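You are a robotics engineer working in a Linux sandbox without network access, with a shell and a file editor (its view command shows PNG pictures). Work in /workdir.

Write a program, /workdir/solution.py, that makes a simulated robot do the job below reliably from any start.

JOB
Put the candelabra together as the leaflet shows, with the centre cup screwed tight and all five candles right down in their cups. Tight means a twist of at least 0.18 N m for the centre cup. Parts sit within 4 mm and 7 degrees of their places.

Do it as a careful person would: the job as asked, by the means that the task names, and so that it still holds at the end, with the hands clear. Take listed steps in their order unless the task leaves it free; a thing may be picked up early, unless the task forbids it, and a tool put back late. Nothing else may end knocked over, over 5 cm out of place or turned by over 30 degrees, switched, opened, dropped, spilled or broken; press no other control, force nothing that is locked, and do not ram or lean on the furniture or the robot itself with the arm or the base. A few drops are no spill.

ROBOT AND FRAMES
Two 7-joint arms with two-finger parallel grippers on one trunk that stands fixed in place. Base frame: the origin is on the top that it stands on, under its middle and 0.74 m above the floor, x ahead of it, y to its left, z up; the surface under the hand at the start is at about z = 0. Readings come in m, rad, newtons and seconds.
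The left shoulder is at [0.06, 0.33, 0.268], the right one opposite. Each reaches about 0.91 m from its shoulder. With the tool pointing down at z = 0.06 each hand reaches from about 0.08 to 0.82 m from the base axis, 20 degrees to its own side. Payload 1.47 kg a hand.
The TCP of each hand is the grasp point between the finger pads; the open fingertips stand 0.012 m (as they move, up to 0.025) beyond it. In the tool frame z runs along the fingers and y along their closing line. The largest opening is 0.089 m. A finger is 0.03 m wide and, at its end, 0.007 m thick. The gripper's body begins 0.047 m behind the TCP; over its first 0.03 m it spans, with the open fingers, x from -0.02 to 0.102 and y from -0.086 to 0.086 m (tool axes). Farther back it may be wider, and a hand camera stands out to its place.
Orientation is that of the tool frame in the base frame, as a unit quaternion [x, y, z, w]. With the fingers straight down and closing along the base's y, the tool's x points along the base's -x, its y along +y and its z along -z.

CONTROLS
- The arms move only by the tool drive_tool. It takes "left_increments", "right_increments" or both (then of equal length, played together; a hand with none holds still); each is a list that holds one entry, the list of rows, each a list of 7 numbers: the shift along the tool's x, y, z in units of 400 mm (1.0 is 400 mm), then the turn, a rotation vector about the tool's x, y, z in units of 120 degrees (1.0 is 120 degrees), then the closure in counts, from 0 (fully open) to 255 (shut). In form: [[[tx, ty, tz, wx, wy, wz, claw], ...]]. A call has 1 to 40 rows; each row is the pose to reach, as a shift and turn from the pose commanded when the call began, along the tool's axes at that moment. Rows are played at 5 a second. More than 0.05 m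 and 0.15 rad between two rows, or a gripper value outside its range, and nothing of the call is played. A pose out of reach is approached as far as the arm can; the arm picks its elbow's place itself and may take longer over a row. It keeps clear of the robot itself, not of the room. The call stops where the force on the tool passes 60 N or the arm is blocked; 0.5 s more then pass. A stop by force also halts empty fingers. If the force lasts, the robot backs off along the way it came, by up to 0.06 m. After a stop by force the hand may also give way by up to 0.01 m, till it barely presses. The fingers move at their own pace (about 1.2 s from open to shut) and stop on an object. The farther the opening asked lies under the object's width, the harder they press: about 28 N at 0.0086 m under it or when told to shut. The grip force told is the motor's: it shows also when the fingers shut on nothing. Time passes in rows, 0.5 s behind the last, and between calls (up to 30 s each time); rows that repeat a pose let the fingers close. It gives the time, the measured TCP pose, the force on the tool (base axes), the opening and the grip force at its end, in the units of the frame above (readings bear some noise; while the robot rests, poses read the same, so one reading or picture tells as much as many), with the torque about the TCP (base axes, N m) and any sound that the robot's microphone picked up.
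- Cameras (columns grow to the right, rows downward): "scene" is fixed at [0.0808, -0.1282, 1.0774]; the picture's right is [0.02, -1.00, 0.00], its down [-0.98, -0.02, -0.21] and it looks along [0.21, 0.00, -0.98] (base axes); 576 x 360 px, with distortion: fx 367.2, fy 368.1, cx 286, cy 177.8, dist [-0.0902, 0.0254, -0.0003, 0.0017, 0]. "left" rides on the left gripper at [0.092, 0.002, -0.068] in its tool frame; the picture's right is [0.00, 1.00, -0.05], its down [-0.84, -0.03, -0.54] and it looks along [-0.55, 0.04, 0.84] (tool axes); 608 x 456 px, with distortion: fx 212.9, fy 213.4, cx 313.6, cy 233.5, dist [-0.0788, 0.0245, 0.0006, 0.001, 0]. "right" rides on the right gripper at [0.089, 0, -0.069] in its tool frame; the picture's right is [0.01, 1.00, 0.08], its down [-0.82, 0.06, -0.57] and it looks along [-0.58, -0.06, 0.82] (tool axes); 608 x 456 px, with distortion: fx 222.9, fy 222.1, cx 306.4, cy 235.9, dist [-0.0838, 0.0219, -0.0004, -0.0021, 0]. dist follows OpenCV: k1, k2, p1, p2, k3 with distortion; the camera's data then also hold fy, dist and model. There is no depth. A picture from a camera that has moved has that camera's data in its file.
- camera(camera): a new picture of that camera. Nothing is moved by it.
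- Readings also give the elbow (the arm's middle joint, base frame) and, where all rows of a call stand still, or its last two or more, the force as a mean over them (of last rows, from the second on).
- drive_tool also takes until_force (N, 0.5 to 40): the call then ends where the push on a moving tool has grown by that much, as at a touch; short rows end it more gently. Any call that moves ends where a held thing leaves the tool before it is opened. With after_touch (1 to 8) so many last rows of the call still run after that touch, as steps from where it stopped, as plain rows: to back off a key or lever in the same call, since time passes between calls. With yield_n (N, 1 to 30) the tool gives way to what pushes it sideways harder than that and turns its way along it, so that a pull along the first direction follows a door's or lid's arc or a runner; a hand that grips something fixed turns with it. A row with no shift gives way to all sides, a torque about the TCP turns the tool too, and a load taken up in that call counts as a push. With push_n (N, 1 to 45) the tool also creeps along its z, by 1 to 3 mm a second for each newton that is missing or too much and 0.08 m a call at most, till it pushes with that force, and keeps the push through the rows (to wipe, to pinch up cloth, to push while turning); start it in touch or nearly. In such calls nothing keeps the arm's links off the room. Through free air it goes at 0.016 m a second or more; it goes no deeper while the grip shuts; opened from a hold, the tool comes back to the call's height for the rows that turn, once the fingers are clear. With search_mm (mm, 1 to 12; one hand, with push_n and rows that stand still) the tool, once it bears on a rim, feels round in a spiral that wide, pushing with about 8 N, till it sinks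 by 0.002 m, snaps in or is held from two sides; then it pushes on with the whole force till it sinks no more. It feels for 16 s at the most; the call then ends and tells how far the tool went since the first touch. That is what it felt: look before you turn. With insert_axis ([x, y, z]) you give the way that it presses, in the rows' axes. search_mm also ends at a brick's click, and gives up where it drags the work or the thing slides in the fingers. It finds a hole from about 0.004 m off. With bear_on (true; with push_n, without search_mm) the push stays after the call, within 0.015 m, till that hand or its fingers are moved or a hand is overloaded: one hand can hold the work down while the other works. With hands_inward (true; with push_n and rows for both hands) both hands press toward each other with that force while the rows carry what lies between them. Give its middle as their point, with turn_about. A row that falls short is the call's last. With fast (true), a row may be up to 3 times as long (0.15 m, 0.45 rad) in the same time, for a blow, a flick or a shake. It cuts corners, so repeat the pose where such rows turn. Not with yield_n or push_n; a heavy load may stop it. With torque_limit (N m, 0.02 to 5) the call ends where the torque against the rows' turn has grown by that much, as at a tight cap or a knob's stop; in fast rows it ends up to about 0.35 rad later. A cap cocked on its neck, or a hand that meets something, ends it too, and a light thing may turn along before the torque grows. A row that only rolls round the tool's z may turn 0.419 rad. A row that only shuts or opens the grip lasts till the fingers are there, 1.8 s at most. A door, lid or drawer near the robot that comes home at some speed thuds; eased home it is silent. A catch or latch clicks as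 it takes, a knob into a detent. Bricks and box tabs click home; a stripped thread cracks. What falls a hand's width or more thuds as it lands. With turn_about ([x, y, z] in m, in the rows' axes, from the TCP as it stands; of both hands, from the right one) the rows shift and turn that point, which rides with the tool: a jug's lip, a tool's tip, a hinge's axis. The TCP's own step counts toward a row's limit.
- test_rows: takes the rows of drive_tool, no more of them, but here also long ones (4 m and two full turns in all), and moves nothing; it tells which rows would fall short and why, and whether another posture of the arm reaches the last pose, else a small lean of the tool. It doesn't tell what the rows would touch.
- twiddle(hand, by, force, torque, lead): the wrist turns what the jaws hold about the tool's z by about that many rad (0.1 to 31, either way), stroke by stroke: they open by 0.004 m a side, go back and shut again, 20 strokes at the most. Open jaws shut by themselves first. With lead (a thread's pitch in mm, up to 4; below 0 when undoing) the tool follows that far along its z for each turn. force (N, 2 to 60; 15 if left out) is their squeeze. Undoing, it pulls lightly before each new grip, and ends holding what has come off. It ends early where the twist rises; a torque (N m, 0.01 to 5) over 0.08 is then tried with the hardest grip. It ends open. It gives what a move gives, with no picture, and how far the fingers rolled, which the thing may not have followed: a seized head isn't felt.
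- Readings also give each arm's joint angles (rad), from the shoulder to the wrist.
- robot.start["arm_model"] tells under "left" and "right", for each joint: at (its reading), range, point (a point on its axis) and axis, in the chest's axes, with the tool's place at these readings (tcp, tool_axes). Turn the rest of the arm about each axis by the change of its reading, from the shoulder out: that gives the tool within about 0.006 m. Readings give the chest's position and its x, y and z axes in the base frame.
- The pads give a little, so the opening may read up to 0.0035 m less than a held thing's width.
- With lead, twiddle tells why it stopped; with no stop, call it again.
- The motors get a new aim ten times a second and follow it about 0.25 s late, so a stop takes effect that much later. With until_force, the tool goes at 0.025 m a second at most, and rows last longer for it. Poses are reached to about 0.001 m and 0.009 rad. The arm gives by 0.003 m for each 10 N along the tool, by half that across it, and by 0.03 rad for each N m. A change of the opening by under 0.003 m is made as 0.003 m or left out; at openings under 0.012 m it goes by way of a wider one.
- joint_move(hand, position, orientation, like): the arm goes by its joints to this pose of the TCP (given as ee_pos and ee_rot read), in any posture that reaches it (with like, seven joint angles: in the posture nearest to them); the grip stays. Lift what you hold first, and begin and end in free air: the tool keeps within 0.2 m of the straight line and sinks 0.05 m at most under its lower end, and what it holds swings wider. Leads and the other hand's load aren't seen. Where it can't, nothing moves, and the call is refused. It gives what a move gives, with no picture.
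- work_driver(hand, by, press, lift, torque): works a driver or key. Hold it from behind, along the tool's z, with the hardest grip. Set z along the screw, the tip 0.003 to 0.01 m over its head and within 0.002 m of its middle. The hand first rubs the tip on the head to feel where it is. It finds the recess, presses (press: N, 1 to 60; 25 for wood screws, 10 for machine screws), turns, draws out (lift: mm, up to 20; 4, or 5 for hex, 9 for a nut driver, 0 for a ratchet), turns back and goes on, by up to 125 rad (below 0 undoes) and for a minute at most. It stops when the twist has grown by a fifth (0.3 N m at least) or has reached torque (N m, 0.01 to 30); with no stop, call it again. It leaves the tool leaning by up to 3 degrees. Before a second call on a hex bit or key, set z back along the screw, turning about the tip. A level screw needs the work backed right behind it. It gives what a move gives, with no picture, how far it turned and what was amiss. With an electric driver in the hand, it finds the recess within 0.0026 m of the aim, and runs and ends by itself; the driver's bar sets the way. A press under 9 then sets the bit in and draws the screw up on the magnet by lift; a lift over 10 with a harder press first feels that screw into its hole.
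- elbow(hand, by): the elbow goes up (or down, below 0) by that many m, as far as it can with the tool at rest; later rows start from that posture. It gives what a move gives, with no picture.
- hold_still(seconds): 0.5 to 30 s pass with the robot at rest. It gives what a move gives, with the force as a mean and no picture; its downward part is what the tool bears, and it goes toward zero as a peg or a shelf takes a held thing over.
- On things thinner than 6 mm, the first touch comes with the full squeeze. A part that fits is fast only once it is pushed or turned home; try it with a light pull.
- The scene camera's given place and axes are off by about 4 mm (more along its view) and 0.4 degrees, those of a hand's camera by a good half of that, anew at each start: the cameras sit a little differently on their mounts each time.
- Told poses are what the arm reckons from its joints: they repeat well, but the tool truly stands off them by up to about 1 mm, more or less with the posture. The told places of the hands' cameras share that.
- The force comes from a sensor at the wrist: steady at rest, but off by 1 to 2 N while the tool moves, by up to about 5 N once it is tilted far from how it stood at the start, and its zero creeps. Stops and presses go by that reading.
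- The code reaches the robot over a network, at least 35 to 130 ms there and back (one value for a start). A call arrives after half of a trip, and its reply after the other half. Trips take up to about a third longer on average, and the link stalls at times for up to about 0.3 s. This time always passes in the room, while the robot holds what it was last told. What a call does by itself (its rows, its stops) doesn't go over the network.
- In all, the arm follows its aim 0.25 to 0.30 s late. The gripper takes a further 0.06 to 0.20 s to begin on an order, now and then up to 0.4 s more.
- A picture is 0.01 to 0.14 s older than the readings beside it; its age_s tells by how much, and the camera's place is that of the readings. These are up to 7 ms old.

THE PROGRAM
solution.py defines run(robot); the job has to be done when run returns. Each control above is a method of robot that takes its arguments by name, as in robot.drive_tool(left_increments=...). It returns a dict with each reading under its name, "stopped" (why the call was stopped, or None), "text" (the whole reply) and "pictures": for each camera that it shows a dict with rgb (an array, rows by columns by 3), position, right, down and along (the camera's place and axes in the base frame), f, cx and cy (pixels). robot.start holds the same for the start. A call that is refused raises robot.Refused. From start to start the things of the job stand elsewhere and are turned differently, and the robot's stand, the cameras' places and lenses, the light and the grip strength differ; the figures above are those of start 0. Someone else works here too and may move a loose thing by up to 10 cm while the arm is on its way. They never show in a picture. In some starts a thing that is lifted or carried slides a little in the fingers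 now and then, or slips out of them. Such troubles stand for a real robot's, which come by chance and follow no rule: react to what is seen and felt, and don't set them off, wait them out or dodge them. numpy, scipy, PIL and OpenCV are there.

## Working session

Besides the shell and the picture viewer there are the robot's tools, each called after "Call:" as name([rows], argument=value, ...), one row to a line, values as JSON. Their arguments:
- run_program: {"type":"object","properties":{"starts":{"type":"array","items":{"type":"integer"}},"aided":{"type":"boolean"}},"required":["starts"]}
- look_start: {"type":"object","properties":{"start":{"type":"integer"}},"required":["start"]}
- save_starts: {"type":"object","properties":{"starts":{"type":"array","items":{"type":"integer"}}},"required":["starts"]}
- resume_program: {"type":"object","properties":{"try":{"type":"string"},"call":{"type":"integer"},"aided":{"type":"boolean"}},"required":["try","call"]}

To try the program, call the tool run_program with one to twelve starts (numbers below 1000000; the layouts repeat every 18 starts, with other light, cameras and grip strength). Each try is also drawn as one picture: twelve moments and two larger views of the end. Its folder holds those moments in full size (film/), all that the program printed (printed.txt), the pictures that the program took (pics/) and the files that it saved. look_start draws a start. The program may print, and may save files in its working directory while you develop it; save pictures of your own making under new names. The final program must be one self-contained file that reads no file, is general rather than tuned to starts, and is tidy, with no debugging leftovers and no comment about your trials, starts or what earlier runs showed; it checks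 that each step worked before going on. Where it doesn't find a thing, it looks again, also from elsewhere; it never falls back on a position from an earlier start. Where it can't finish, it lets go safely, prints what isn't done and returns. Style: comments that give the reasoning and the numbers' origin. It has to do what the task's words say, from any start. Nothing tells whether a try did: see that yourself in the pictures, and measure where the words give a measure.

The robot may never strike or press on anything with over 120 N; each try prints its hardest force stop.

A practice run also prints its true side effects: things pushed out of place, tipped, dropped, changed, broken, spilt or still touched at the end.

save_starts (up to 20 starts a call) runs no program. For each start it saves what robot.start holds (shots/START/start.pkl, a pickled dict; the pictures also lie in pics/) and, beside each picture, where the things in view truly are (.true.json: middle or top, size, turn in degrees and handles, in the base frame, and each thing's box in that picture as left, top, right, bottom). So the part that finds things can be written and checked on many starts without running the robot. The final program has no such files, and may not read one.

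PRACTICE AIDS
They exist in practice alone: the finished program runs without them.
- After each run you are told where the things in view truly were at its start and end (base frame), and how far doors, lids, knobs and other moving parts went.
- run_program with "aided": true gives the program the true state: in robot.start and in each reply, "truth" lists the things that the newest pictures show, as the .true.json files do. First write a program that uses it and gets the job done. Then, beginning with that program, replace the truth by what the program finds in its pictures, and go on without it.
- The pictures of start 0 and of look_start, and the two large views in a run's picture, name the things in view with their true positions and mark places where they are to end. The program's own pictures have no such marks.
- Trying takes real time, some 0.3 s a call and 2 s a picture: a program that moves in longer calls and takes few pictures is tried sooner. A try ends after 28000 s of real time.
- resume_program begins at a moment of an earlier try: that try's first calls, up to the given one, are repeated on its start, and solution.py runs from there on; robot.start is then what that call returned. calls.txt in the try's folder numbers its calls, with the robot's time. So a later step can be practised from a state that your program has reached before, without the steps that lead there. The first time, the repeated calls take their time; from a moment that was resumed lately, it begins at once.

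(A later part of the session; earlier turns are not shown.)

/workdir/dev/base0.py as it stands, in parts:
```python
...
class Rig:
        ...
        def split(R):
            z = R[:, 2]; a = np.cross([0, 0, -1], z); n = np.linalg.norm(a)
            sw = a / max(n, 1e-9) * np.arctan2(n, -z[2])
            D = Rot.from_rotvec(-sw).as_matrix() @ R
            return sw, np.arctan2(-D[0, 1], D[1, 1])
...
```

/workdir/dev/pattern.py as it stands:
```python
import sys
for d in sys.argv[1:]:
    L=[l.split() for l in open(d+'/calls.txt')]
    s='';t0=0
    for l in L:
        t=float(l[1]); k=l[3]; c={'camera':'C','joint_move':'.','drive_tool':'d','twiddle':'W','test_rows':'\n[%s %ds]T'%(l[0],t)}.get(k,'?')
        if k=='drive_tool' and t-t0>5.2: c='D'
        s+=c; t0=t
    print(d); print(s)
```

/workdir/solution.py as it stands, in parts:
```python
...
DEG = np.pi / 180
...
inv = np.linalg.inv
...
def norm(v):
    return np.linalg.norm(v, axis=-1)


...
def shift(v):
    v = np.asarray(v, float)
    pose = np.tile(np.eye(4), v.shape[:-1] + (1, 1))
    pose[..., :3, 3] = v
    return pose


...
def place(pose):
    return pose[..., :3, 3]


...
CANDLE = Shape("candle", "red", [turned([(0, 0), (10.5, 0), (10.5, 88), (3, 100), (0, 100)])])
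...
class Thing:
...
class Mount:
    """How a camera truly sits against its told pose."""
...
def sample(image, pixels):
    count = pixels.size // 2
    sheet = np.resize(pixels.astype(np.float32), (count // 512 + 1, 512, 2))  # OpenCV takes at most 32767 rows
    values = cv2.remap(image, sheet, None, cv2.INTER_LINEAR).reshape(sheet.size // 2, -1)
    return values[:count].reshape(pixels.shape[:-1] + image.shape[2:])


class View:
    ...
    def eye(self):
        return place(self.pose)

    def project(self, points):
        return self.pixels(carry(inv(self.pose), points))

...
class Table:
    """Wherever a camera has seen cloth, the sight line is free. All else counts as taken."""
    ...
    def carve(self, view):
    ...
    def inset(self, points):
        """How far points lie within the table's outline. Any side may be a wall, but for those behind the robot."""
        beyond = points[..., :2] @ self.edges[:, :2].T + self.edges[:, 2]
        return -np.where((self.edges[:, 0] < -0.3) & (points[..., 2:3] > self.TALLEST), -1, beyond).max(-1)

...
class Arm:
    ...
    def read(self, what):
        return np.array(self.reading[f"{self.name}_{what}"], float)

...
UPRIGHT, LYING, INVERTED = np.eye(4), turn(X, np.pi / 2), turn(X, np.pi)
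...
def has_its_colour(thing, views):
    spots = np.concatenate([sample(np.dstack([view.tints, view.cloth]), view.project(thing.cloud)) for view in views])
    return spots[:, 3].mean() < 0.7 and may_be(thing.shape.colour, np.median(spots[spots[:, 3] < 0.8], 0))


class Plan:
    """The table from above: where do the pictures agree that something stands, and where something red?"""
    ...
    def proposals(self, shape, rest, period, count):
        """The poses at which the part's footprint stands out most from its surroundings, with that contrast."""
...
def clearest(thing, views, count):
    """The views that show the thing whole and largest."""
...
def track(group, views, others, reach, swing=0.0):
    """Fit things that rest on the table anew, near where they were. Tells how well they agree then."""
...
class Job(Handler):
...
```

Call:
run_program(starts=[3032,3040,3041,3042,3043,3044,3045,3046,3047,3048,3049,3050], aided=false)

```text
start 3032: the program ran to its end; ended at 1442 s after 616 calls; force stops 0; side effects: none; picture: runs/068_start3032/film.png
truly, at the start (base frame, m): long branch middle [0.477, 0.19, 0.016], turned -95.0 degrees; short branch middle [0.571, -0.275, 0.016], turned 130.0 degrees; drip pan middle [0.188, -0.052, 0.001], turned 19.0 degrees; drip pan middle [0.358, -0.038, 0.001], turned -116.0 degrees; drip pan middle [0.607, -0.137, 0.001], turned -104.0 degrees; drip pan middle [0.358, 0.117, 0.001], turned -112.0 degrees; red candle middle [0.253, -0.29, 0.049], turned 27.0 degrees; red candle middle [0.226, -0.344, 0.049], turned 67.0 degrees; red candle middle [0.199, -0.398, 0.049], turned -75.0 degrees; red candle middle [0.293, -0.344, 0.049], turned -72.0 degrees; red candle middle [0.266, -0.398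, 0.049], turned -26.0 degrees; centre cup middle [0.433, -0.279, 0.012], turned 59.0 degrees; leaflet middle [0.666, 0.158, 0.128], turned -84.0 degrees; candelabra foot middle [0.387, -0.156, 0.076], turned -135.0 degrees; candle holder block middle [0.253, -0.357, 0.007], turned -117.0 degrees
truly, at the end (base frame, m): long branch middle [0.386, -0.155, 0.111], turned -137.0 degrees; spacer bead middle [0.386, -0.155, 0.117], turned 105.0 degrees; short branch middle [0.386, -0.156, 0.149], turned 134.0 degrees; drip pan middle [0.326, -0.095, 0.152], turned 171.0 degrees; drip pan middle [0.47, -0.077, 0.114], turned -163.0 degrees; drip pan middle [0.302, -0.234, 0.114], turned -128.0 degrees; drip pan middle [0.445, -0.216, 0.152], turned 1.0 degrees; red candle middle [0.469, -0.077, 0.162], turned 0.0 degrees; red candle middle [0.327, -0.095, 0.2], turned -113.0 degrees; red candle middle [0.385, -0.156, 0.22], turned 148.0 degrees; red candle middle [0.302, -0.234, 0.162], turned -50.0 degrees; red candle middle [0.444, -0.216, 0.2], turned 152.0 degrees; centre cup middle [0.386, -0.155, 0.167], turned 9.0 degrees; candle holder block middle [0.253, -0.358, 0.007], turned -117.0 degrees
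The candelabra is put together.

start 3040: the program ran to its end; ended at 459 s after 251 calls; force stops 0; side effects: none; picture: runs/068_start3040/film.png
truly, at the start (base frame, m): long branch middle [0.436, 0.071, 0.013], turned -84.0 degrees; spacer bead middle [0.145, 0.071, 0.003], turned -62.0 degrees; short branch middle [0.639, -0.224, 0.013], turned -62.0 degrees; drip pan middle [0.345, 0.179, -0.002], turned -158.0 degrees; drip pan middle [0.341, 0.002, -0.002], turned 99.0 degrees; drip pan middle [0.477, -0.143, -0.002], turned -8.0 degrees; drip pan middle [0.237, 0.012, -0.002], turned -37.0 degrees; red candle middle [0.266, -0.335, 0.046], turned -88.0 degrees; red candle middle [0.269, -0.395, 0.046], turned -103.0 degrees; red candle middle [0.272, -0.455, 0.046], turned -46.0 degrees; red candle middle [0.328, -0.362, 0.046], turned 26.0 degrees; red candle middle [0.331, -0.422, 0.046], turned 109.0 degrees; centre cup middle [0.394, -0.273, 0.015], turned -112.0 degrees; candle holder block middle [0.299, -0.393, 0.004], turned -87.0 degrees; leaflet middle [0.589, 0.142, 0.125], turned -84.0 degrees; candelabra foot middle [0.339, -0.154, 0.073], turned -35.0 degrees
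truly, at the end (base frame, m): long branch middle [0.436, 0.071, 0.013], turned -84.0 degrees; spacer bead middle [0.145, 0.071, 0.003], turned -62.0 degrees; short branch middle [0.639, -0.224, 0.013], turned -62.0 degrees; drip pan middle [0.345, 0.179, -0.002], turned -158.0 degrees; drip pan middle [0.341, 0.002, -0.002], turned 99.0 degrees; drip pan middle [0.477, -0.143, -0.002], turned -8.0 degrees; drip pan middle [0.237, 0.012, -0.002], turned -37.0 degrees; red candle middle [0.266, -0.335, 0.046], turned -88.0 degrees; red candle middle [0.269, -0.395, 0.046], turned -103.0 degrees; red candle middle [0.272, -0.455, 0.046], turned -46.0 degrees; red candle middle [0.328, -0.362, 0.046], turned 26.0 degrees; red candle middle [0.331, -0.422, 0.046], turned 109.0 degrees; centre cup middle [0.394, -0.273, 0.015], turned -112.0 degrees; candle holder block middle [0.299, -0.393, 0.004], turned -87.0 degrees; wadding tin middle [0.668, 0.462, 0.018], turned -70.0 degrees; leaflet middle [0.589, 0.142, 0.125], turned -84.0 degrees
Stopped: not found: candle, candle
Not done: nothing is put together

start 3041: the program ran to its end; ended at 1094 s after 469 calls; force stops 0; side effects: none; picture: runs/068_start3041/film.png
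truly, at the start (base frame, m): long branch middle [0.671, 0.184, 0.013], turned -125.0 degrees; spacer bead middle [0.313, 0.277, 0.003], turned 80.0 degrees; short branch middle [0.399, -0.106, 0.013], turned -151.0 degrees; drip pan middle [0.565, 0.366, -0.003], turned 16.0 degrees; drip pan middle [0.548, 0.264, -0.003], turned 94.0 degrees; drip pan middle [0.68, 0.379, -0.003], turned 43.0 degrees; drip pan middle [0.372, 0.21, -0.003], turned -117.0 degrees; red candle middle [0.264, 0.011, 0.046], turned -29.0 degrees; red candle middle [0.216, -0.025, 0.046], turned -160.0 degrees; red candle middle [0.167, -0.06, 0.046], turned -15.0 degrees; red candle middle [0.275, -0.056, 0.046], turned -118.0 degrees; red candle middle [0.227, -0.091, 0.046], turned -110.0 degrees; centre cup middle [0.33, 0.028, 0.009], turned 139.0 degrees; candelabra foot middle [0.445, 0.13, 0.072], turned -85.0 degrees; candle holder block middle [0.233, -0.049, 0.004], turned -144.0 degrees; wax taper tin middle [0.363, -0.419, 0.058], turned -98.0 degrees
truly, at the end (base frame, m): long branch middle [0.446, 0.129, 0.108], turned -174.0 degrees; spacer bead middle [0.447, 0.13, 0.114], turned -94.0 degrees; short branch middle [0.446, 0.129, 0.146], turned 96.0 degrees; drip pan middle [0.437, 0.213, 0.148], turned -136.0 degrees; drip pan middle [0.331, 0.117, 0.11], turned -151.0 degrees; drip pan middle [0.454, 0.044, 0.148], turned 93.0 degrees; drip pan middle [0.56, 0.141, 0.11], turned -90.0 degrees; red candle middle [0.561, 0.141, 0.159], turned 66.0 degrees; red candle middle [0.438, 0.214, 0.197], turned -176.0 degrees; red candle middle [0.446, 0.129, 0.217], turned -33.0 degrees; red candle middle [0.332, 0.117, 0.159], turned -87.0 degrees; red candle middle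 [0.454, 0.045, 0.197], turned -60.0 degrees; centre cup middle [0.446, 0.13, 0.164], turned -170.0 degrees; wax taper tin middle [0.363, -0.419, 0.058], turned -98.0 degrees; silver polish tin middle [0.238, -0.451, 0.043], turned -179.0 degrees
The candelabra is put together.

start 3042: the program ran to its end; ended at 1359 s after 567 calls; force stops 0; side effects: none; picture: runs/068_start3042/film.png
truly, at the start (base frame, m): long branch middle [0.542, -0.089, 0.021], turned -79.0 degrees; spacer bead middle [0.355, -0.292, 0.011], turned 14.0 degrees; short branch middle [0.596, -0.434, 0.021], turned 168.0 degrees; drip pan middle [0.24, 0.102, 0.005], turned -178.0 degrees; drip pan middle [0.284, -0.046, 0.005], turned 91.0 degrees; drip pan middle [0.232, -0.263, 0.005], turned 28.0 degrees; drip pan middle [0.223, 0.01, 0.005], turned 157.0 degrees; red candle middle [0.269, -0.376, 0.054], turned -132.0 degrees; red candle middle [0.278, -0.436, 0.054], turned -47.0 degrees; red candle middle [0.287, -0.495, 0.054], turned -4.0 degrees; red candle middle [0.333, -0.397, 0.054], turned -71.0 degrees; red candle middle [0.342, -0.456, 0.054], turned -164.0 degrees; centre cup middle [0.399, 0.139, 0.016], turned -124.0 degrees; candelabra foot middle [0.37, -0.183, 0.08], turned -91.0 degrees; candle holder block middle [0.307, -0.431, 0.012], turned -81.0 degrees; leaflet middle [0.684, 0.095, 0.132], turned -91.0 degrees
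truly, at the end (base frame, m): long branch middle [0.374, -0.181, 0.115], turned 178.0 degrees; spacer bead middle [0.373, -0.181, 0.121], turned -123.0 degrees; short branch middle [0.374, -0.181, 0.153], turned -92.0 degrees; drip pan middle [0.371, -0.265, 0.156], turned -113.0 degrees; drip pan middle [0.489, -0.186, 0.118], turned 179.0 degrees; drip pan middle [0.258, -0.176, 0.118], turned -176.0 degrees; drip pan middle [0.378, -0.095, 0.156], turned 132.0 degrees; red candle middle [0.489, -0.185, 0.167], turned -86.0 degrees; red candle middle [0.377, -0.096, 0.205], turned -49.0 degrees; red candle middle [0.374, -0.181, 0.224], turned 83.0 degrees; red candle middle [0.259, -0.176, 0.166], turned 106.0 degrees; red candle middle [0.371, -0.265, 0.204], turned -145.0 degrees; centre cup middle [0.374, -0.181, 0.171], turned 2.0 degrees; candle holder block middle [0.307, -0.431, 0.012], turned -81.0 degrees
The candelabra is put together.

start 3043: the program ran to its end; ended at 1410 s after 616 calls; force stops 0; side effects: none; picture: runs/068_start3043/film.png
truly, at the start (base frame, m): long branch middle [0.406, 0.362, 0.012], turned 90.0 degrees; spacer bead middle [0.327, 0.246, 0.002], turned -15.0 degrees; short branch middle [0.521, -0.105, 0.012], turned 83.0 degrees; drip pan middle [0.141, 0.132, -0.004], turned 13.0 degrees; drip pan middle [0.255, 0.38, -0.004], turned -89.0 degrees; drip pan middle [0.143, 0.053, -0.004], turned -86.0 degrees; drip pan middle [0.473, 0.095, -0.004], turned -18.0 degrees; red candle middle [0.233, -0.109, 0.045], turned 75.0 degrees; red candle middle [0.248, -0.167, 0.045], turned 12.0 degrees; red candle middle [0.263, -0.225, 0.045], turned -95.0 degrees; red candle middle [0.299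, -0.123, 0.045], turned -119.0 degrees; red candle middle [0.314, -0.181, 0.045], turned 124.0 degrees; centre cup middle [0.232, -0.018, 0.007], turned -87.0 degrees; candle holder block middle [0.277, -0.16, 0.003], turned -75.0 degrees; candelabra foot middle [0.321, 0.108, 0.071], turned -84.0 degrees; wax taper tin middle [0.704, -0.235, 0.057], turned -114.0 degrees
truly, at the end (base frame, m): long branch middle [0.319, 0.111, 0.106], turned 2.0 degrees; spacer bead middle [0.319, 0.111, 0.112], turned 33.0 degrees; short branch middle [0.319, 0.111, 0.144], turned -87.0 degrees; drip pan middle [0.434, 0.116, 0.109], turned 101.0 degrees; drip pan middle [0.322, 0.027, 0.147], turned -87.0 degrees; drip pan middle [0.315, 0.197, 0.147], turned -62.0 degrees; drip pan middle [0.204, 0.106, 0.109], turned -55.0 degrees; red candle middle [0.434, 0.116, 0.158], turned 79.0 degrees; red candle middle [0.315, 0.196, 0.195], turned 83.0 degrees; red candle middle [0.319, 0.111, 0.216], turned -114.0 degrees; red candle middle [0.205, 0.106, 0.158], turned -139.0 degrees; red candle middle [0.323, 0.026, 0.196], turned -144.0 degrees; centre cup middle [0.319, 0.111, 0.162], turned 174.0 degrees; leaflet middle [0.561, 0.416, 0.123], turned -83.0 degrees; candle holder block middle [0.277, -0.159, 0.003], turned -75.0 degrees; wax taper tin middle [0.704, -0.235, 0.057], turned -114.0 degrees
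The candelabra is put together.

start 3044: the program ran to its end; ended at 1443 s after 615 calls; force stops 0; side effects: none; picture: runs/068_start3044/film.png
truly, at the start (base frame, m): long branch middle [0.692, 0.24, 0.017], turned 36.0 degrees; spacer bead middle [0.339, 0.421, 0.007], turned 84.0 degrees; short branch middle [0.438, -0.061, 0.017], turned -117.0 degrees; drip pan middle [0.365, 0.301, 0.001], turned -35.0 degrees; drip pan middle [0.678, 0.423, 0.001], turned -50.0 degrees; drip pan middle [0.478, 0.375, 0.001], turned -128.0 degrees; drip pan middle [0.517, 0.525, 0.001], turned -81.0 degrees; red candle middle [0.189, 0.086, 0.05], turned -179.0 degrees; red candle middle [0.145, 0.046, 0.05], turned 1.0 degrees; red candle middle [0.101, 0.005, 0.05], turned -79.0 degrees; red candle middle [0.208, 0.022, 0.05], turned -17.0 degrees; red candle middle [0.164, -0.019, 0.05], turned 22.0 degrees; centre cup middle [0.305, 0.127, 0.013], turned 112.0 degrees; candelabra foot middle [0.411, 0.167, 0.077], turned -166.0 degrees; candle holder block middle [0.165, 0.024, 0.008], turned -138.0 degrees; leaflet middle [0.825, 0.115, 0.128], turned -141.0 degrees
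truly, at the end (base frame, m): long branch middle [0.412, 0.167, 0.112], turned -165.0 degrees; spacer bead middle [0.411, 0.167, 0.118], turned -170.0 degrees; short branch middle [0.412, 0.167, 0.15], turned -74.0 degrees; drip pan middle [0.523, 0.197, 0.114], turned 48.0 degrees; drip pan middle [0.435, 0.084, 0.152], turned 18.0 degrees; drip pan middle [0.3, 0.136, 0.114], turned -68.0 degrees; drip pan middle [0.389, 0.249, 0.152], turned -65.0 degrees; red candle middle [0.523, 0.198, 0.163], turned 15.0 degrees; red candle middle [0.434, 0.086, 0.201], turned 84.0 degrees; red candle middle [0.41, 0.166, 0.221], turned 173.0 degrees; red candle middle [0.302, 0.137, 0.163], turned 21.0 degrees; red candle middle [0.39, 0.249, 0.201], turned 80.0 degrees; centre cup middle [0.411, 0.167, 0.168], turned 40.0 degrees; wax taper tin middle [0.299, -0.346, 0.062], turned -94.0 degrees; silver polish tin middle [0.255, -0.444, 0.047], turned -95.0 degrees
The candelabra is put together.

start 3045: the program ran to its end; ended at 1889 s after 822 calls; force stops 0; side effects: none; picture: runs/068_start3045/film.png
truly, at the start (base frame, m): long branch middle [0.458, -0.06, 0.02], turned -103.0 degrees; spacer bead middle [0.384, -0.415, 0.01], turned -106.0 degrees; short branch middle [0.513, -0.501, 0.02], turned -3.0 degrees; drip pan middle [0.176, -0.284, 0.004], turned 102.0 degrees; drip pan middle [0.161, -0.067, 0.004], turned -29.0 degrees; drip pan middle [0.227, -0.104, 0.004], turned -137.0 degrees; drip pan middle [0.368, 0.081, 0.004], turned -125.0 degrees; red candle middle [0.23, -0.471, 0.053], turned 113.0 degrees; red candle middle [0.212, -0.528, 0.053], turned 134.0 degrees; red candle middle [0.193, -0.585, 0.053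], turned 4.0 degrees; red candle middle [0.278, -0.518, 0.053], turned 59.0 degrees; red candle middle [0.26, -0.575, 0.053], turned 133.0 degrees; centre cup middle [0.268, -0.398, 0.022], turned -101.0 degrees; leaflet middle [0.608, -0.018, 0.131], turned -96.0 degrees; candelabra foot middle [0.334, -0.261, 0.08], turned -151.0 degrees; candle holder block middle [0.24, -0.537, 0.011], turned -108.0 degrees
truly, at the end (base frame, m): long branch middle [0.335, -0.261, 0.115], turned 32.0 degrees; spacer bead middle [0.335, -0.262, 0.121], turned 174.0 degrees; short branch middle [0.335, -0.261, 0.153], turned 121.0 degrees; drip pan middle [0.434, -0.201, 0.117], turned -20.0 degrees; drip pan middle [0.38, -0.335, 0.155], turned 114.0 degrees; drip pan middle [0.237, -0.322, 0.117], turned 135.0 degrees; drip pan middle [0.292, -0.189, 0.155], turned 86.0 degrees; red candle middle [0.434, -0.201, 0.166], turned 167.0 degrees; red candle middle [0.38, -0.334, 0.204], turned -104.0 degrees; red candle middle [0.336, -0.261, 0.224], turned 57.0 degrees; red candle middle [0.238, -0.32, 0.166], turned 91.0 degrees; red candle middle [0.293, -0.188, 0.204], turned -151.0 degrees; centre cup middle [0.335, -0.261, 0.171], turned 154.0 degrees; candle holder block middle [0.24, -0.537, 0.011], turned -108.0 degrees
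The candelabra is put together.

start 3046: the program ran to its end; ended at 1085 s after 437 calls; force stops 0; side effects: none; picture: runs/068_start3046/film.png
truly, at the start (base frame, m): long branch middle [0.546, 0.1, 0.02], turned 59.0 degrees; spacer bead middle [0.562, -0.118, 0.01], turned 119.0 degrees; short branch middle [0.322, -0.117, 0.02], turned -133.0 degrees; drip pan middle [0.519, 0.22, 0.005], turned 72.0 degrees; drip pan middle [0.279, 0.221, 0.005], turned -86.0 degrees; drip pan middle [0.667, 0.272, 0.005], turned -52.0 degrees; drip pan middle [0.548, 0.396, 0.005], turned -3.0 degrees; red candle middle [0.227, 0.103, 0.053], turned 32.0 degrees; red candle middle [0.181, 0.065, 0.053], turned -21.0 degrees; red candle middle [0.135, 0.027, 0.053], turned 121.0 degrees; red candle middle [0.242, 0.038, 0.053], turned -19.0 degrees; red candle middle [0.196, 0.0, 0.053], turned 37.0 degrees; centre cup middle [0.29, 0.125, 0.022], turned -122.0 degrees; candelabra foot middle [0.437, 0.132, 0.08], turned -97.0 degrees; candle holder block middle [0.2, 0.042, 0.011], turned -141.0 degrees; leaflet middle [0.809, 0.094, 0.132], turned -142.0 degrees
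truly, at the end (base frame, m): long branch middle [0.437, 0.133, 0.115], turned -98.0 degrees; spacer bead middle [0.437, 0.133, 0.121], turned 134.0 degrees; short branch middle [0.437, 0.132, 0.153], turned -7.0 degrees; drip pan middle [0.452, 0.246, 0.118], turned 109.0 degrees; drip pan middle [0.422, 0.018, 0.118], turned 19.0 degrees; drip pan middle [0.521, 0.121, 0.156], turned 7.0 degrees; drip pan middle [0.352, 0.143, 0.156], turned 79.0 degrees; red candle middle [0.452, 0.247, 0.166], turned -110.0 degrees; red candle middle [0.521, 0.121, 0.204], turned 128.0 degrees; red candle middle [0.437, 0.131, 0.225], turned -45.0 degrees; red candle middle [0.421, 0.019, 0.167], turned -48.0 degrees; red candle middle [0.354, 0.143, 0.205], turned 97.0 degrees; centre cup middle [0.437, 0.132, 0.171], turned 46.0 degrees; wax taper tin middle [0.326, -0.322, 0.065], turned -156.0 degrees; silver polish tin middle [0.184, -0.47, 0.05], turned -101.0 degrees
The candelabra is put together.

start 3047: the program ran to its end; ended at 1117 s after 472 calls; force stops 0; side effects: none; picture: runs/068_start3047/film.png
truly, at the start (base frame, m): long branch middle [0.599, 0.157, 0.015], turned 44.0 degrees; spacer bead middle [0.385, 0.225, 0.005], turned 91.0 degrees; short branch middle [0.403, -0.141, 0.015], turned 67.0 degrees; drip pan middle [0.204, 0.233, -0.001], turned -156.0 degrees; drip pan middle [0.433, 0.049, -0.001], turned 130.0 degrees; drip pan middle [0.474, 0.256, -0.001], turned -135.0 degrees; drip pan middle [0.455, 0.165, -0.001], turned 88.0 degrees; red candle middle [0.198, -0.054, 0.048], turned -37.0 degrees; red candle middle [0.161, -0.101, 0.048], turned -159.0 degrees; red candle middle [0.123, -0.148, 0.048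], turned -179.0 degrees; red candle middle [0.226, -0.115, 0.048], turned 140.0 degrees; red candle middle [0.189, -0.162, 0.048], turned 6.0 degrees; centre cup middle [0.319, -0.063, 0.017], turned -112.0 degrees; candelabra foot middle [0.325, 0.072, 0.074], turned -91.0 degrees; candle holder block middle [0.184, -0.12, 0.006], turned -128.0 degrees; wax taper tin middle [0.261, -0.414, 0.06], turned -110.0 degrees
truly, at the end (base frame, m): long branch middle [0.321, 0.07, 0.11], turned 177.0 degrees; spacer bead middle [0.321, 0.07, 0.116], turned -21.0 degrees; short branch middle [0.321, 0.07, 0.148], turned 89.0 degrees; drip pan middle [0.323, 0.155, 0.15], turned 112.0 degrees; drip pan middle [0.436, 0.064, 0.112], turned -168.0 degrees; drip pan middle [0.319, -0.015, 0.15], turned 156.0 degrees; drip pan middle [0.206, 0.076, 0.112], turned 175.0 degrees; red candle middle [0.436, 0.064, 0.161], turned -39.0 degrees; red candle middle [0.323, 0.154, 0.199], turned -160.0 degrees; red candle middle [0.321, 0.07, 0.219], turned 155.0 degrees; red candle middle [0.207, 0.076, 0.161], turned -111.0 degrees; red candle middle [0.318, -0.015, 0.199], turned -109.0 degrees; centre cup middle [0.321, 0.07, 0.166], turned 21.0 degrees; wax taper tin middle [0.261, -0.414, 0.06], turned -110.0 degrees; silver polish tin middle [0.241, -0.525, 0.045], turned -162.0 degrees
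The candelabra is put together.

start 3048: the program ran to its end; ended at 1191 s after 526 calls; force stops 0; side effects: none; picture: runs/068_start3048/film.png
truly, at the start (base frame, m): long branch middle [0.67, 0.14, 0.012], turned -133.0 degrees; spacer bead middle [0.558, 0.243, 0.002], turned -90.0 degrees; short branch middle [0.363, -0.254, 0.012], turned 103.0 degrees; drip pan middle [0.405, 0.291, -0.003], turned 85.0 degrees; drip pan middle [0.539, 0.384, -0.003], turned -92.0 degrees; drip pan middle [0.263, 0.199, -0.003], turned 70.0 degrees; drip pan middle [0.468, -0.119, -0.003], turned -167.0 degrees; red candle middle [0.198, 0.014, 0.045], turned -59.0 degrees; red candle middle [0.148, -0.018, 0.045], turned -50.0 degrees; red candle middle [0.097, -0.051, 0.045], turned 149.0 degrees; red candle middle [0.206, -0.052, 0.045], turned 152.0 degrees; red candle middle [0.155, -0.085, 0.045], turned 36.0 degrees; centre cup middle [0.218, 0.086, 0.008], turned 158.0 degrees; candelabra foot middle [0.393, 0.087, 0.072], turned -105.0 degrees; candle holder block middle [0.164, -0.043, 0.003], turned -147.0 degrees; wax taper tin middle [0.332, -0.41, 0.057], turned -104.0 degrees
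truly, at the end (base frame, m): long branch middle [0.392, 0.086, 0.107], turned 74.0 degrees; spacer bead middle [0.393, 0.086, 0.113], turned -19.0 degrees; short branch middle [0.392, 0.086, 0.145], turned 164.0 degrees; drip pan middle [0.36, -0.025, 0.11], turned 116.0 degrees; drip pan middle [0.311, 0.11, 0.148], turned -40.0 degrees; drip pan middle [0.424, 0.197, 0.11], turned 54.0 degrees; drip pan middle [0.474, 0.062, 0.148], turned -71.0 degrees; red candle middle [0.424, 0.196, 0.158], turned 78.0 degrees; red candle middle [0.473, 0.062, 0.196], turned 137.0 degrees; red candle middle [0.392, 0.085, 0.217], turned 46.0 degrees; red candle middle [0.359, -0.024, 0.158], turned 90.0 degrees; red candle middle [0.311, 0.11, 0.196], turned -5.0 degrees; centre cup middle [0.392, 0.086, 0.163], turned -25.0 degrees; wax taper tin middle [0.332, -0.41, 0.057], turned -104.0 degrees; silver polish tin middle [0.209, -0.455, 0.042], turned 171.0 degrees
The candelabra is put together.

start 3049: the program ran to its end; ended at 114 s after 73 calls; force stops 4, the hardest at 86 N; side effects: none; picture: runs/068_start3049/film.png
truly, at the start (base frame, m): long branch middle [0.473, 0.219, 0.016], turned -132.0 degrees; spacer bead middle [0.538, 0.377, 0.006], turned 32.0 degrees; short branch middle [0.258, -0.051, 0.016], turned 71.0 degrees; drip pan middle [0.453, 0.031, 0.0], turned 152.0 degrees; drip pan middle [0.447, 0.338, 0.0], turned -128.0 degrees; drip pan middle [0.365, 0.281, 0.0], turned -56.0 degrees; red candle middle [0.102, 0.203, 0.049], turned -133.0 degrees; red candle middle [0.069, 0.153, 0.049], turned -131.0 degrees; red candle middle [0.037, 0.102, 0.049], turned 179.0 degrees; red candle middle [0.136, 0.145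, 0.049], turned -178.0 degrees; red candle middle [0.104, 0.095, 0.049], turned 79.0 degrees; centre cup middle [0.243, 0.265, 0.018], turned -94.0 degrees; candelabra foot middle [0.298, 0.182, 0.076], turned -162.0 degrees; leaflet middle [0.702, 0.256, 0.128], turned -128.0 degrees
truly, at the end (base frame, m): long branch middle [0.473, 0.219, 0.016], turned -132.0 degrees; spacer bead middle [0.538, 0.377, 0.006], turned 32.0 degrees; short branch middle [0.258, -0.051, 0.016], turned 71.0 degrees; drip pan middle [0.453, 0.031, 0.0], turned 152.0 degrees; drip pan middle [0.255, 0.501, 0.0], turned 136.0 degrees; drip pan middle [0.447, 0.338, 0.0], turned -128.0 degrees; drip pan middle [0.365, 0.281, 0.0], turned -56.0 degrees; red candle middle [0.102, 0.203, 0.049], turned -133.0 degrees; red candle middle [0.069, 0.153, 0.049], turned -131.0 degrees; red candle middle [0.037, 0.102, 0.049], turned 179.0 degrees; red candle middle [0.136, 0.145, 0.049], turned -178.0 degrees; red candle middle [0.104, 0.095, 0.049], turned 79.0 degrees; centre cup middle [0.243, 0.265, 0.018], turned -94.0 degrees; wax taper tin middle [0.301, -0.365, 0.061], turned -80.0 degrees; silver polish tin middle [0.203, -0.43, 0.046], turned -114.0 degrees
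Stopped: not found: foot
Not done: nothing is put together

start 3050: the program ran to its end; ended at 1270 s after 533 calls; force stops 0; side effects: none; picture: runs/068_start3050/film.png
truly, at the start (base frame, m): long branch middle [0.477, 0.19, 0.016], turned -95.0 degrees; spacer bead middle [0.077, -0.06, 0.006], turned 62.0 degrees; short branch middle [0.571, -0.275, 0.016], turned 130.0 degrees; drip pan middle [0.358, -0.038, 0.001], turned -116.0 degrees; drip pan middle [0.607, -0.137, 0.001], turned -104.0 degrees; drip pan middle [0.358, 0.117, 0.001], turned -112.0 degrees; red candle middle [0.253, -0.29, 0.049], turned 27.0 degrees; red candle middle [0.226, -0.344, 0.049], turned 67.0 degrees; red candle middle [0.199, -0.398, 0.049], turned -75.0 degrees; red candle middle [0.293, -0.344, 0.049], turned -72.0 degrees; red candle middle [0.266, -0.398, 0.049], turned -26.0 degrees; centre cup middle [0.433, -0.279, 0.012], turned 59.0 degrees; wax taper tin middle [0.703, -0.519, 0.061], turned -53.0 degrees; leaflet middle [0.666, 0.158, 0.128], turned -84.0 degrees; candle holder block middle [0.253, -0.357, 0.007], turned -117.0 degrees; candelabra foot middle [0.387, -0.156, 0.076], turned -135.0 degrees
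truly, at the end (base frame, m): long branch middle [0.386, -0.157, 0.111], turned -50.0 degrees; spacer bead middle [0.387, -0.157, 0.117], turned -147.0 degrees; short branch middle [0.386, -0.157, 0.149], turned 40.0 degrees; drip pan middle [0.452, -0.102, 0.152], turned -76.0 degrees; drip pan middle [0.46, -0.245, 0.114], turned 144.0 degrees; drip pan middle [0.313, -0.068, 0.114], turned 138.0 degrees; drip pan middle [0.321, -0.212, 0.152], turned 130.0 degrees; red candle middle [0.46, -0.246, 0.162], turned 44.0 degrees; red candle middle [0.452, -0.101, 0.2], turned 108.0 degrees; red candle middle [0.386, -0.157, 0.22], turned -81.0 degrees; red candle middle [0.314, -0.068, 0.163], turned 13.0 degrees; red candle middle [0.321, -0.211, 0.2], turned 165.0 degrees; centre cup middle [0.386, -0.157, 0.167], turned 154.0 degrees; candle holder block middle [0.253, -0.357, 0.007], turned -117.0 degrees; leaflet middle [0.666, 0.158, 0.128], turned -84.0 degrees; wadding tin middle [0.667, 0.443, 0.021], turned -84.0 degrees
The candelabra is put together.
```

```bash
cd /workdir; python3 dev/pattern.py runs/068_start3049 runs/068_start3040 runs/068_start3045 runs/068_start3044 | cut -c1-270; awk '{printf "%s:%s:%s ",$1,$2,substr($4,1,1)}' runs/068_start3049/calls.txt; echo; ls runs/068_start3049/pics/*.png runs/068_start3049/film | sed 's/.*\///' | tr '\n' ' '
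```

```text
runs/068_start3049
CC.C.C.C.C.C.C..C.C......C.....C.C.C.C..C.C.C.C.C.C..C.C.C..C.C.ddd......
runs/068_start3040
CC..C.C..C.C..C......C.C..C.C.C.C.C.C.....C.C.C......C.C..C...C.....C..C.C..C.C..C.dDd.....C.C..C.C.C.C.C...C......dC.C.C..C..C.C.C.C..C.C..C..C......C..C.C.C.....C.C.C..C..C..C.C.C.C.C...C.C..C.....C.C.C...C.C..C.C.C.C.C.C.C.C.C....C.C.C....C.C.C.C.C
runs/068_start3045
CC..C.C..C.C..........C.C.C..C.C.C.C.C.C......C..C..C....C...C.C.C.C..C..C.C.ddd......C..C..C.C.C..C.C.CD...Cdd
[112 257s]Td....d..Cdddd.dC....dC....C.C.C....C.....C.C..CD.....Cdd
[169 399s]Td..CddddD....Cdd
[186 437s]Td.CddddD..dC...dC.C.C..C.C..C.....C....CD.C...C.C.C..C.C..C.....C....CD....Cddddddd..dC.C.C..C.C.C.....CD.Cdd
[296 725s]Td..C..C.dddddCD...Cdd
[318 776s]Td....Cddddd....Cdd
[337 812s]Td....C.C.DddCD....Cdd
[359 858s]Td....Cddddd....Cdd
[378 897s]Td......C.C.DdddCD.....Cdd
[404 953s]Td.C.C.dddWWddCd....dd.ddddddddddddddddddddddddddddCd......Cdd
[466 1149s]Td.C.C.DddCD....Cdd
[485 1186s]Td..d...Cdddd.dC....dC.C....C.C..C...C.C..CD.Cdd
[533 1288s]Td.....Cd...Cdddd..C....dC.C....C.C..C...C.C..CD...Cdd
[587 1395s]Td....C.DddCD....Cdd
[607 1445s]Td....C..C.DddCd..Cdd
[628 1487s]Td.C.C.DddCD...Cdd
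[646 1528s]Td....Cddddd...Cdd
[664 1558s]Td.C.C.dDDdddCD..Cdd
[684 1607s]Td....Cddddd....Cdd
[703 1642s]Td....C.C.dDDdddCD...Cdd
[727 1697s]Td.....Cddddd...Cdd
[746 1730s]Td..C.C.dDDdddCd..Cdd
[767 1773s]Td....C.C.dDDdddCD...Cdd
[791 1827s]Td....C.C.dDDddddC.dC.C..C..
runs/068_start3044
CC.C.C.C.C.C.C..C.C......C......C.C.C.C..C.C.C.C.C.C.C.C.C..C.C.dDd.......C.C.C.C..C.C.C.CD.Cdd
[96 225s]Td....CddddD....Cdd
[115 275s]Td..C.C.DddCD...Cdd
[134 319s]Tddd.dC....dC..C.C.C..C..C...C.CD.Cdd
[171 402s]Td....Cddddd.Cdd
[187 431s]Td.C.C.DddCD......Cdd
[208 480s]Td.Cddddd..Cdd
[222 503s]Td.C.C.DdddCd...Cdd
[241 537s]Td..C.C.dddWWddCd.dd...dddddddddddddddddCd.......Cdd
[293 741s]Td.D......Cdddd...dC.C...dC.C.C..C.....C.C..CD.Cdd
[343 852s]Td...C.C.DddCd..Cdd
[362 887s]Td....C.C.DddCd....Cdd
[384 930s]Td.dd.dC.C..C.C.C..C.C.C..CD.Cdd
[416 996s]Td.C.C.DddCd..Cdd
[433 1028s]Td.C.C.DddCD....Cdd
[452 1067s]Td....C.C.dDDDdddCd..Cdd
[476 1124s]Td.C.C.dDDdddCd..Cdd
[496 1168s]Td..C.C.dDDdddCD......Cdd
[521 1221s]Td...C.C.dDDDdddCD....Cdd
[546 1285s]Td.d.Cdddd.dC...dC.C.C.C..C.C.C.....CD.Cdd
[588 1376s]Td...C.C.dDDddddC.dC.C..C..
1:0.1:c 2:0.1:c 3:3.3:j 4:3.4:c 5:7.0:j 6:7.1:c 7:10.1:j 8:10.1:c 9:13.9:j 10:13.9:c 11:15.6:j 12:15.6:c 13:17.8:j 14:17.9:c 15:21.8:j 16:25.5:j 17:25.5:c 18:27.7:j 19:27.8:c 20:29.9:j 21:30.7:j 22:34.1:j 23:37.6:j 24:39.3:j 25:40.5:j 26:40.6:c 27:42.7:j 28:44.0:j 29:45.0:j 30:46.6:j 31:48.3:j 32:48.4:c 33:51.2:j 34:51.2:c 35:53.4:j 36:53.5:c 37:54.8:j 38:54.9:c 39:56.8:j 40:58.3:j 41:58.3:c 42:60.2:j 43:60.3:c 44:62.7:j 45:62.7:c 46:65.7:j 47:65.7:c 48:68.3:j 49:68.4:c 50:70.3:j 51:70.3:c 52:76.2:j 53:79.8:j 54:79.9:c 55:81.2:j 56:81.2:c 57:82.5:j 58:82.6:c 59:86.4:j 60:90.0:j 61:90.0:c 62:91.3:j 63:91.4:c 64:94.6:j 65:96.9:d 66:101.9:d 67:103.1:d 68:105.2:j 69:107.4:j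 70:109.3:j 71:110.8:j 72:112.5:j 73:113.7:j 
000_left.png 000_right.png 000_scene.png 001_left.png 002_right.png 004_left.png 007_left.png 009_right.png 012_right.png 014_right.png 016_right.png 020_right.png 023_right.png 032_right.png 039_right.png 042_left.png 044_left.png 046_left.png 050_left.png 052_left.png 055_left.png 057_left.png 060_left.png 062_left.png 066_left.png 068_left.png 071_left.png 075_left.png 077_left.png  film: 00_0s.png 01_14s.png 02_22s.png 03_34s.png 04_45s.png 05_51s.png 06_63s.png 07_68s.png 08_82s.png 09_97s.png 10_103s.png 11_114s.png 
```

View /workdir/runs/068_start3049/film.png

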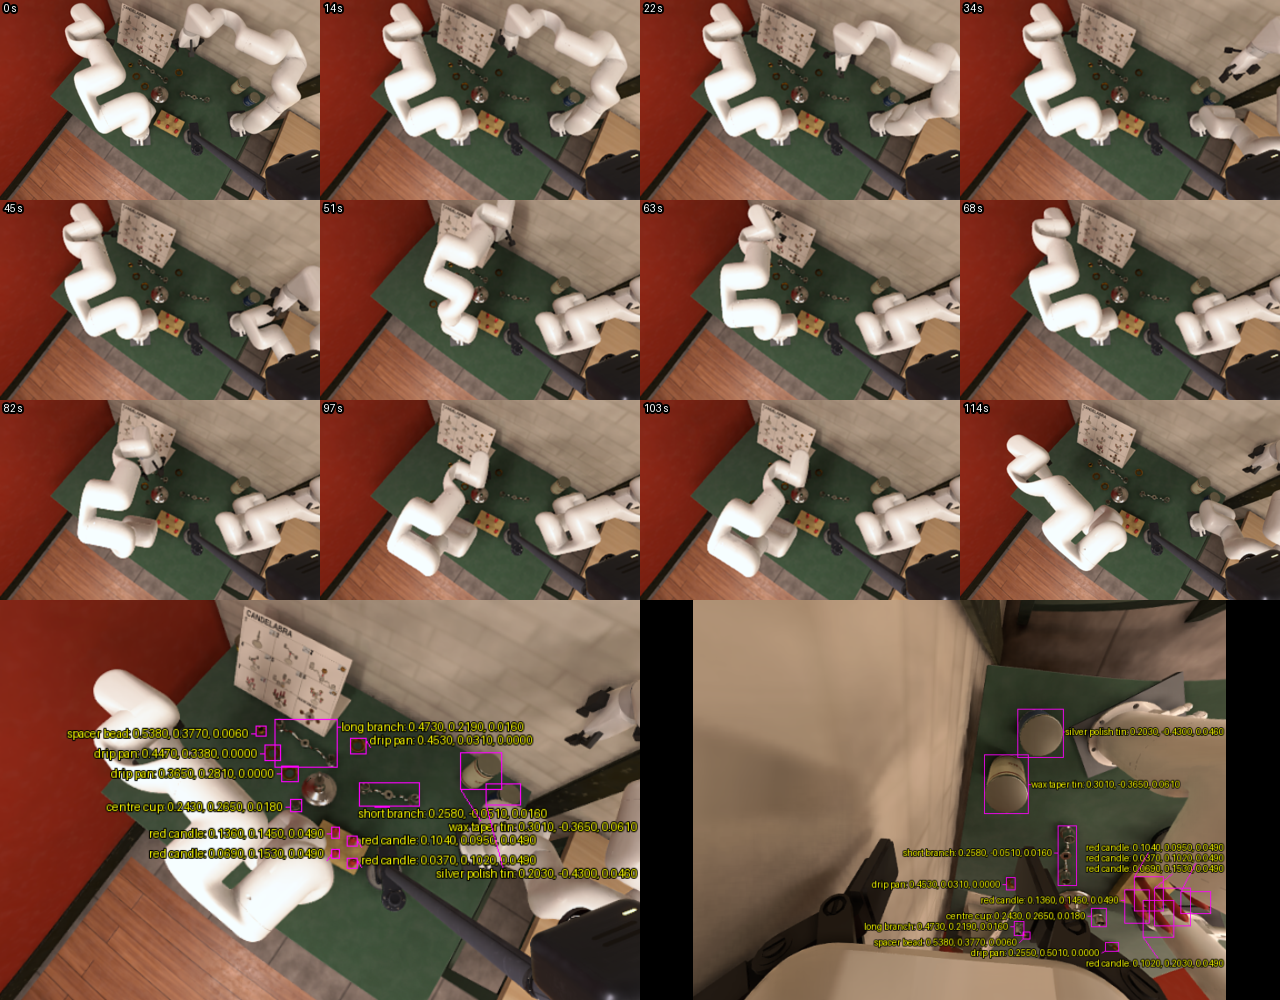

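```bash
cd /workdir && cp dev/final_065.py solution.py && cat > dev/t_last.py <<'E'
import sys,json,pickle,cv2,time,glob
exec(''.join(open(f).read() for f in sorted(glob.glob('/workdir/src/p[1-7]*.py'))))
np.set_printoptions(suppress=True,precision=2,linewidth=200)
S=pickle.load(open('shots/3031/start.pkl','rb'))
class R:
    start=S
    def camera(self,camera): return S
j=Job(R()); A={a.name:a for a in j.arms}
C={n:inv(a.pose)@a.first_view.told for n,a in A.items()}
def load(f):
    n=f.split('_')[-1][:-4]; p=json.load(open(f[:-4]+'.json')); p['rgb']=cv2.imread(f)[...,::-1]
    v=View(p,Mount()); v.tool=v.told@inv(C.get(n,np.eye(4))); v.name=f.split('/')[-1]; return v
d=sys.argv[1]
P=sorted([f for f in glob.glob('runs/068_start%s/pics/*.png'%d) if '/000_l' not in f and '/000_r' not in f],key=lambda f:int(f.split('/')[-1].split('_')[0]))
T=Table([a.shoulder for a in j.arms])
if d=='3049':
    n=np.array([np.cos(-38*DEG),np.sin(-38*DEG),0])
    for f in P:
        T.carve(load(f)); s=np.arange(0,1,.01)
        print(f.split('/')[-1],[round(float(s[T.inset(np.array([.06,y,0])+s[:,None]*n)>0].max()),2) for y in (-.33,.33)],end='; ')
    im=cv2.cvtColor((255-T.heights.reshape(len(T.xs),-1)/.28*255).astype(np.uint8),cv2.COLOR_GRAY2BGR); im[abs(T.inset(T.cells)).reshape(len(T.xs),-1)<.006]=(0,0,255)
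    cv2.imwrite('view/map49.png',cv2.resize(im[::-1,::-1],None,fx=4,fy=4,interpolation=0))
else:
    V=[load(f) for f in P[:31]]
    for v in V: T.carve(v)
    T.level=-0.0075; V=[load(f) for f in P[-15:]]
    plan=Plan(T,V,[])
    for x,y in ((.266,-.335),(.269,-.395),(.272,-.455),(.328,-.362),(.331,-.422)):
        t=Thing(CANDLE,shift([x,y,T.level+.004])); sh=clearest(t,V,4)
        sp=np.concatenate([sample(np.dstack([v.tints,v.cloth]),v.project(t.cloud)) for v in sh]); m=np.median(sp[sp[:,3]<.8],0)
        k=norm((plan.cells-t.middle)[...,:2])<.01
        print(x,y,'colour',has_its_colour(t,sh),round(m[0]-.4*m[1],2),'red_high',plan.red_high[k].mean().round(2),'agree',round(track([t],sh,[],.01),2),[v.name for v in sh])
    print([(place(p)[:2].round(3).tolist(),round(float(c),2)) for p,c in plan.proposals(CANDLE,UPRIGHT,0,20)])
    cv2.imwrite('view/c40.png',np.hstack([v.rgb[...,::-1] for v in sh[:3]]))
E
(timeout 80 python3 dev/t_last.py 3049 > /tmp/a.txt 2>&1 &  timeout 80 python3 dev/t_last.py 3040 > /tmp/b.txt 2>&1; wait); cat /tmp/a.txt; echo; cat /tmp/b.txt
```

```text
000_scene.png [0.13, 0.69]; 001_left.png [0.13, 0.69]; 002_right.png [0.13, 0.69]; 004_left.png [0.13, 0.69]; 007_left.png [0.13, 0.69]; 009_right.png [0.15, 0.69]; 012_right.png [0.15, 0.69]; 014_right.png [0.15, 0.7]; 016_right.png [0.15, 0.7]; 020_right.png [0.19, 0.7]; 023_right.png [0.27, 0.7]; 032_right.png [0.28, 0.7]; 039_right.png [0.99, 0.99]; 042_left.png [0.99, 0.99]; 044_left.png [0.99, 0.99]; 046_left.png [0.99, 0.99]; 050_left.png [0.99, 0.99]; 052_left.png [0.99, 0.99]; 055_left.png [0.99, 0.99]; 057_left.png [0.99, 0.99]; 060_left.png [0.99, 0.99]; 062_left.png [0.99, 0.99]; 066_left.png [0.99, 0.99]; 068_left.png [0.99, 0.99]; 071_left.png [0.99, 0.99]; 075_left.png [0.99, 0.99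]; 077_left.png [0.99, 0.99]; 
0.266 -0.335 colour False 0.26 red_high 0.55 agree 0.72 ['257_right.png', '268_right.png', '255_right.png', '259_right.png']
0.269 -0.395 colour False 0.3 red_high 0.55 agree 0.73 ['268_right.png', '257_right.png', '265_right.png', '259_right.png']
0.272 -0.455 colour False 0.22 red_high 0.49 agree 0.76 ['268_right.png', '257_right.png', '265_right.png', '263_right.png']
0.328 -0.362 colour False 0.3 red_high 0.69 agree 0.71 ['268_right.png', '257_right.png', '259_right.png', '265_right.png']
0.331 -0.422 colour False 0.24 red_high 0.56 agree 0.72 ['268_right.png', '265_right.png', '257_right.png', '259_right.png']
[([0.329, -0.363], 0.32), ([0.266, -0.333], 0.28), ([0.269, -0.393], 0.28), ([0.329, -0.42], 0.27), ([0.272, -0.453], 0.25)]
```

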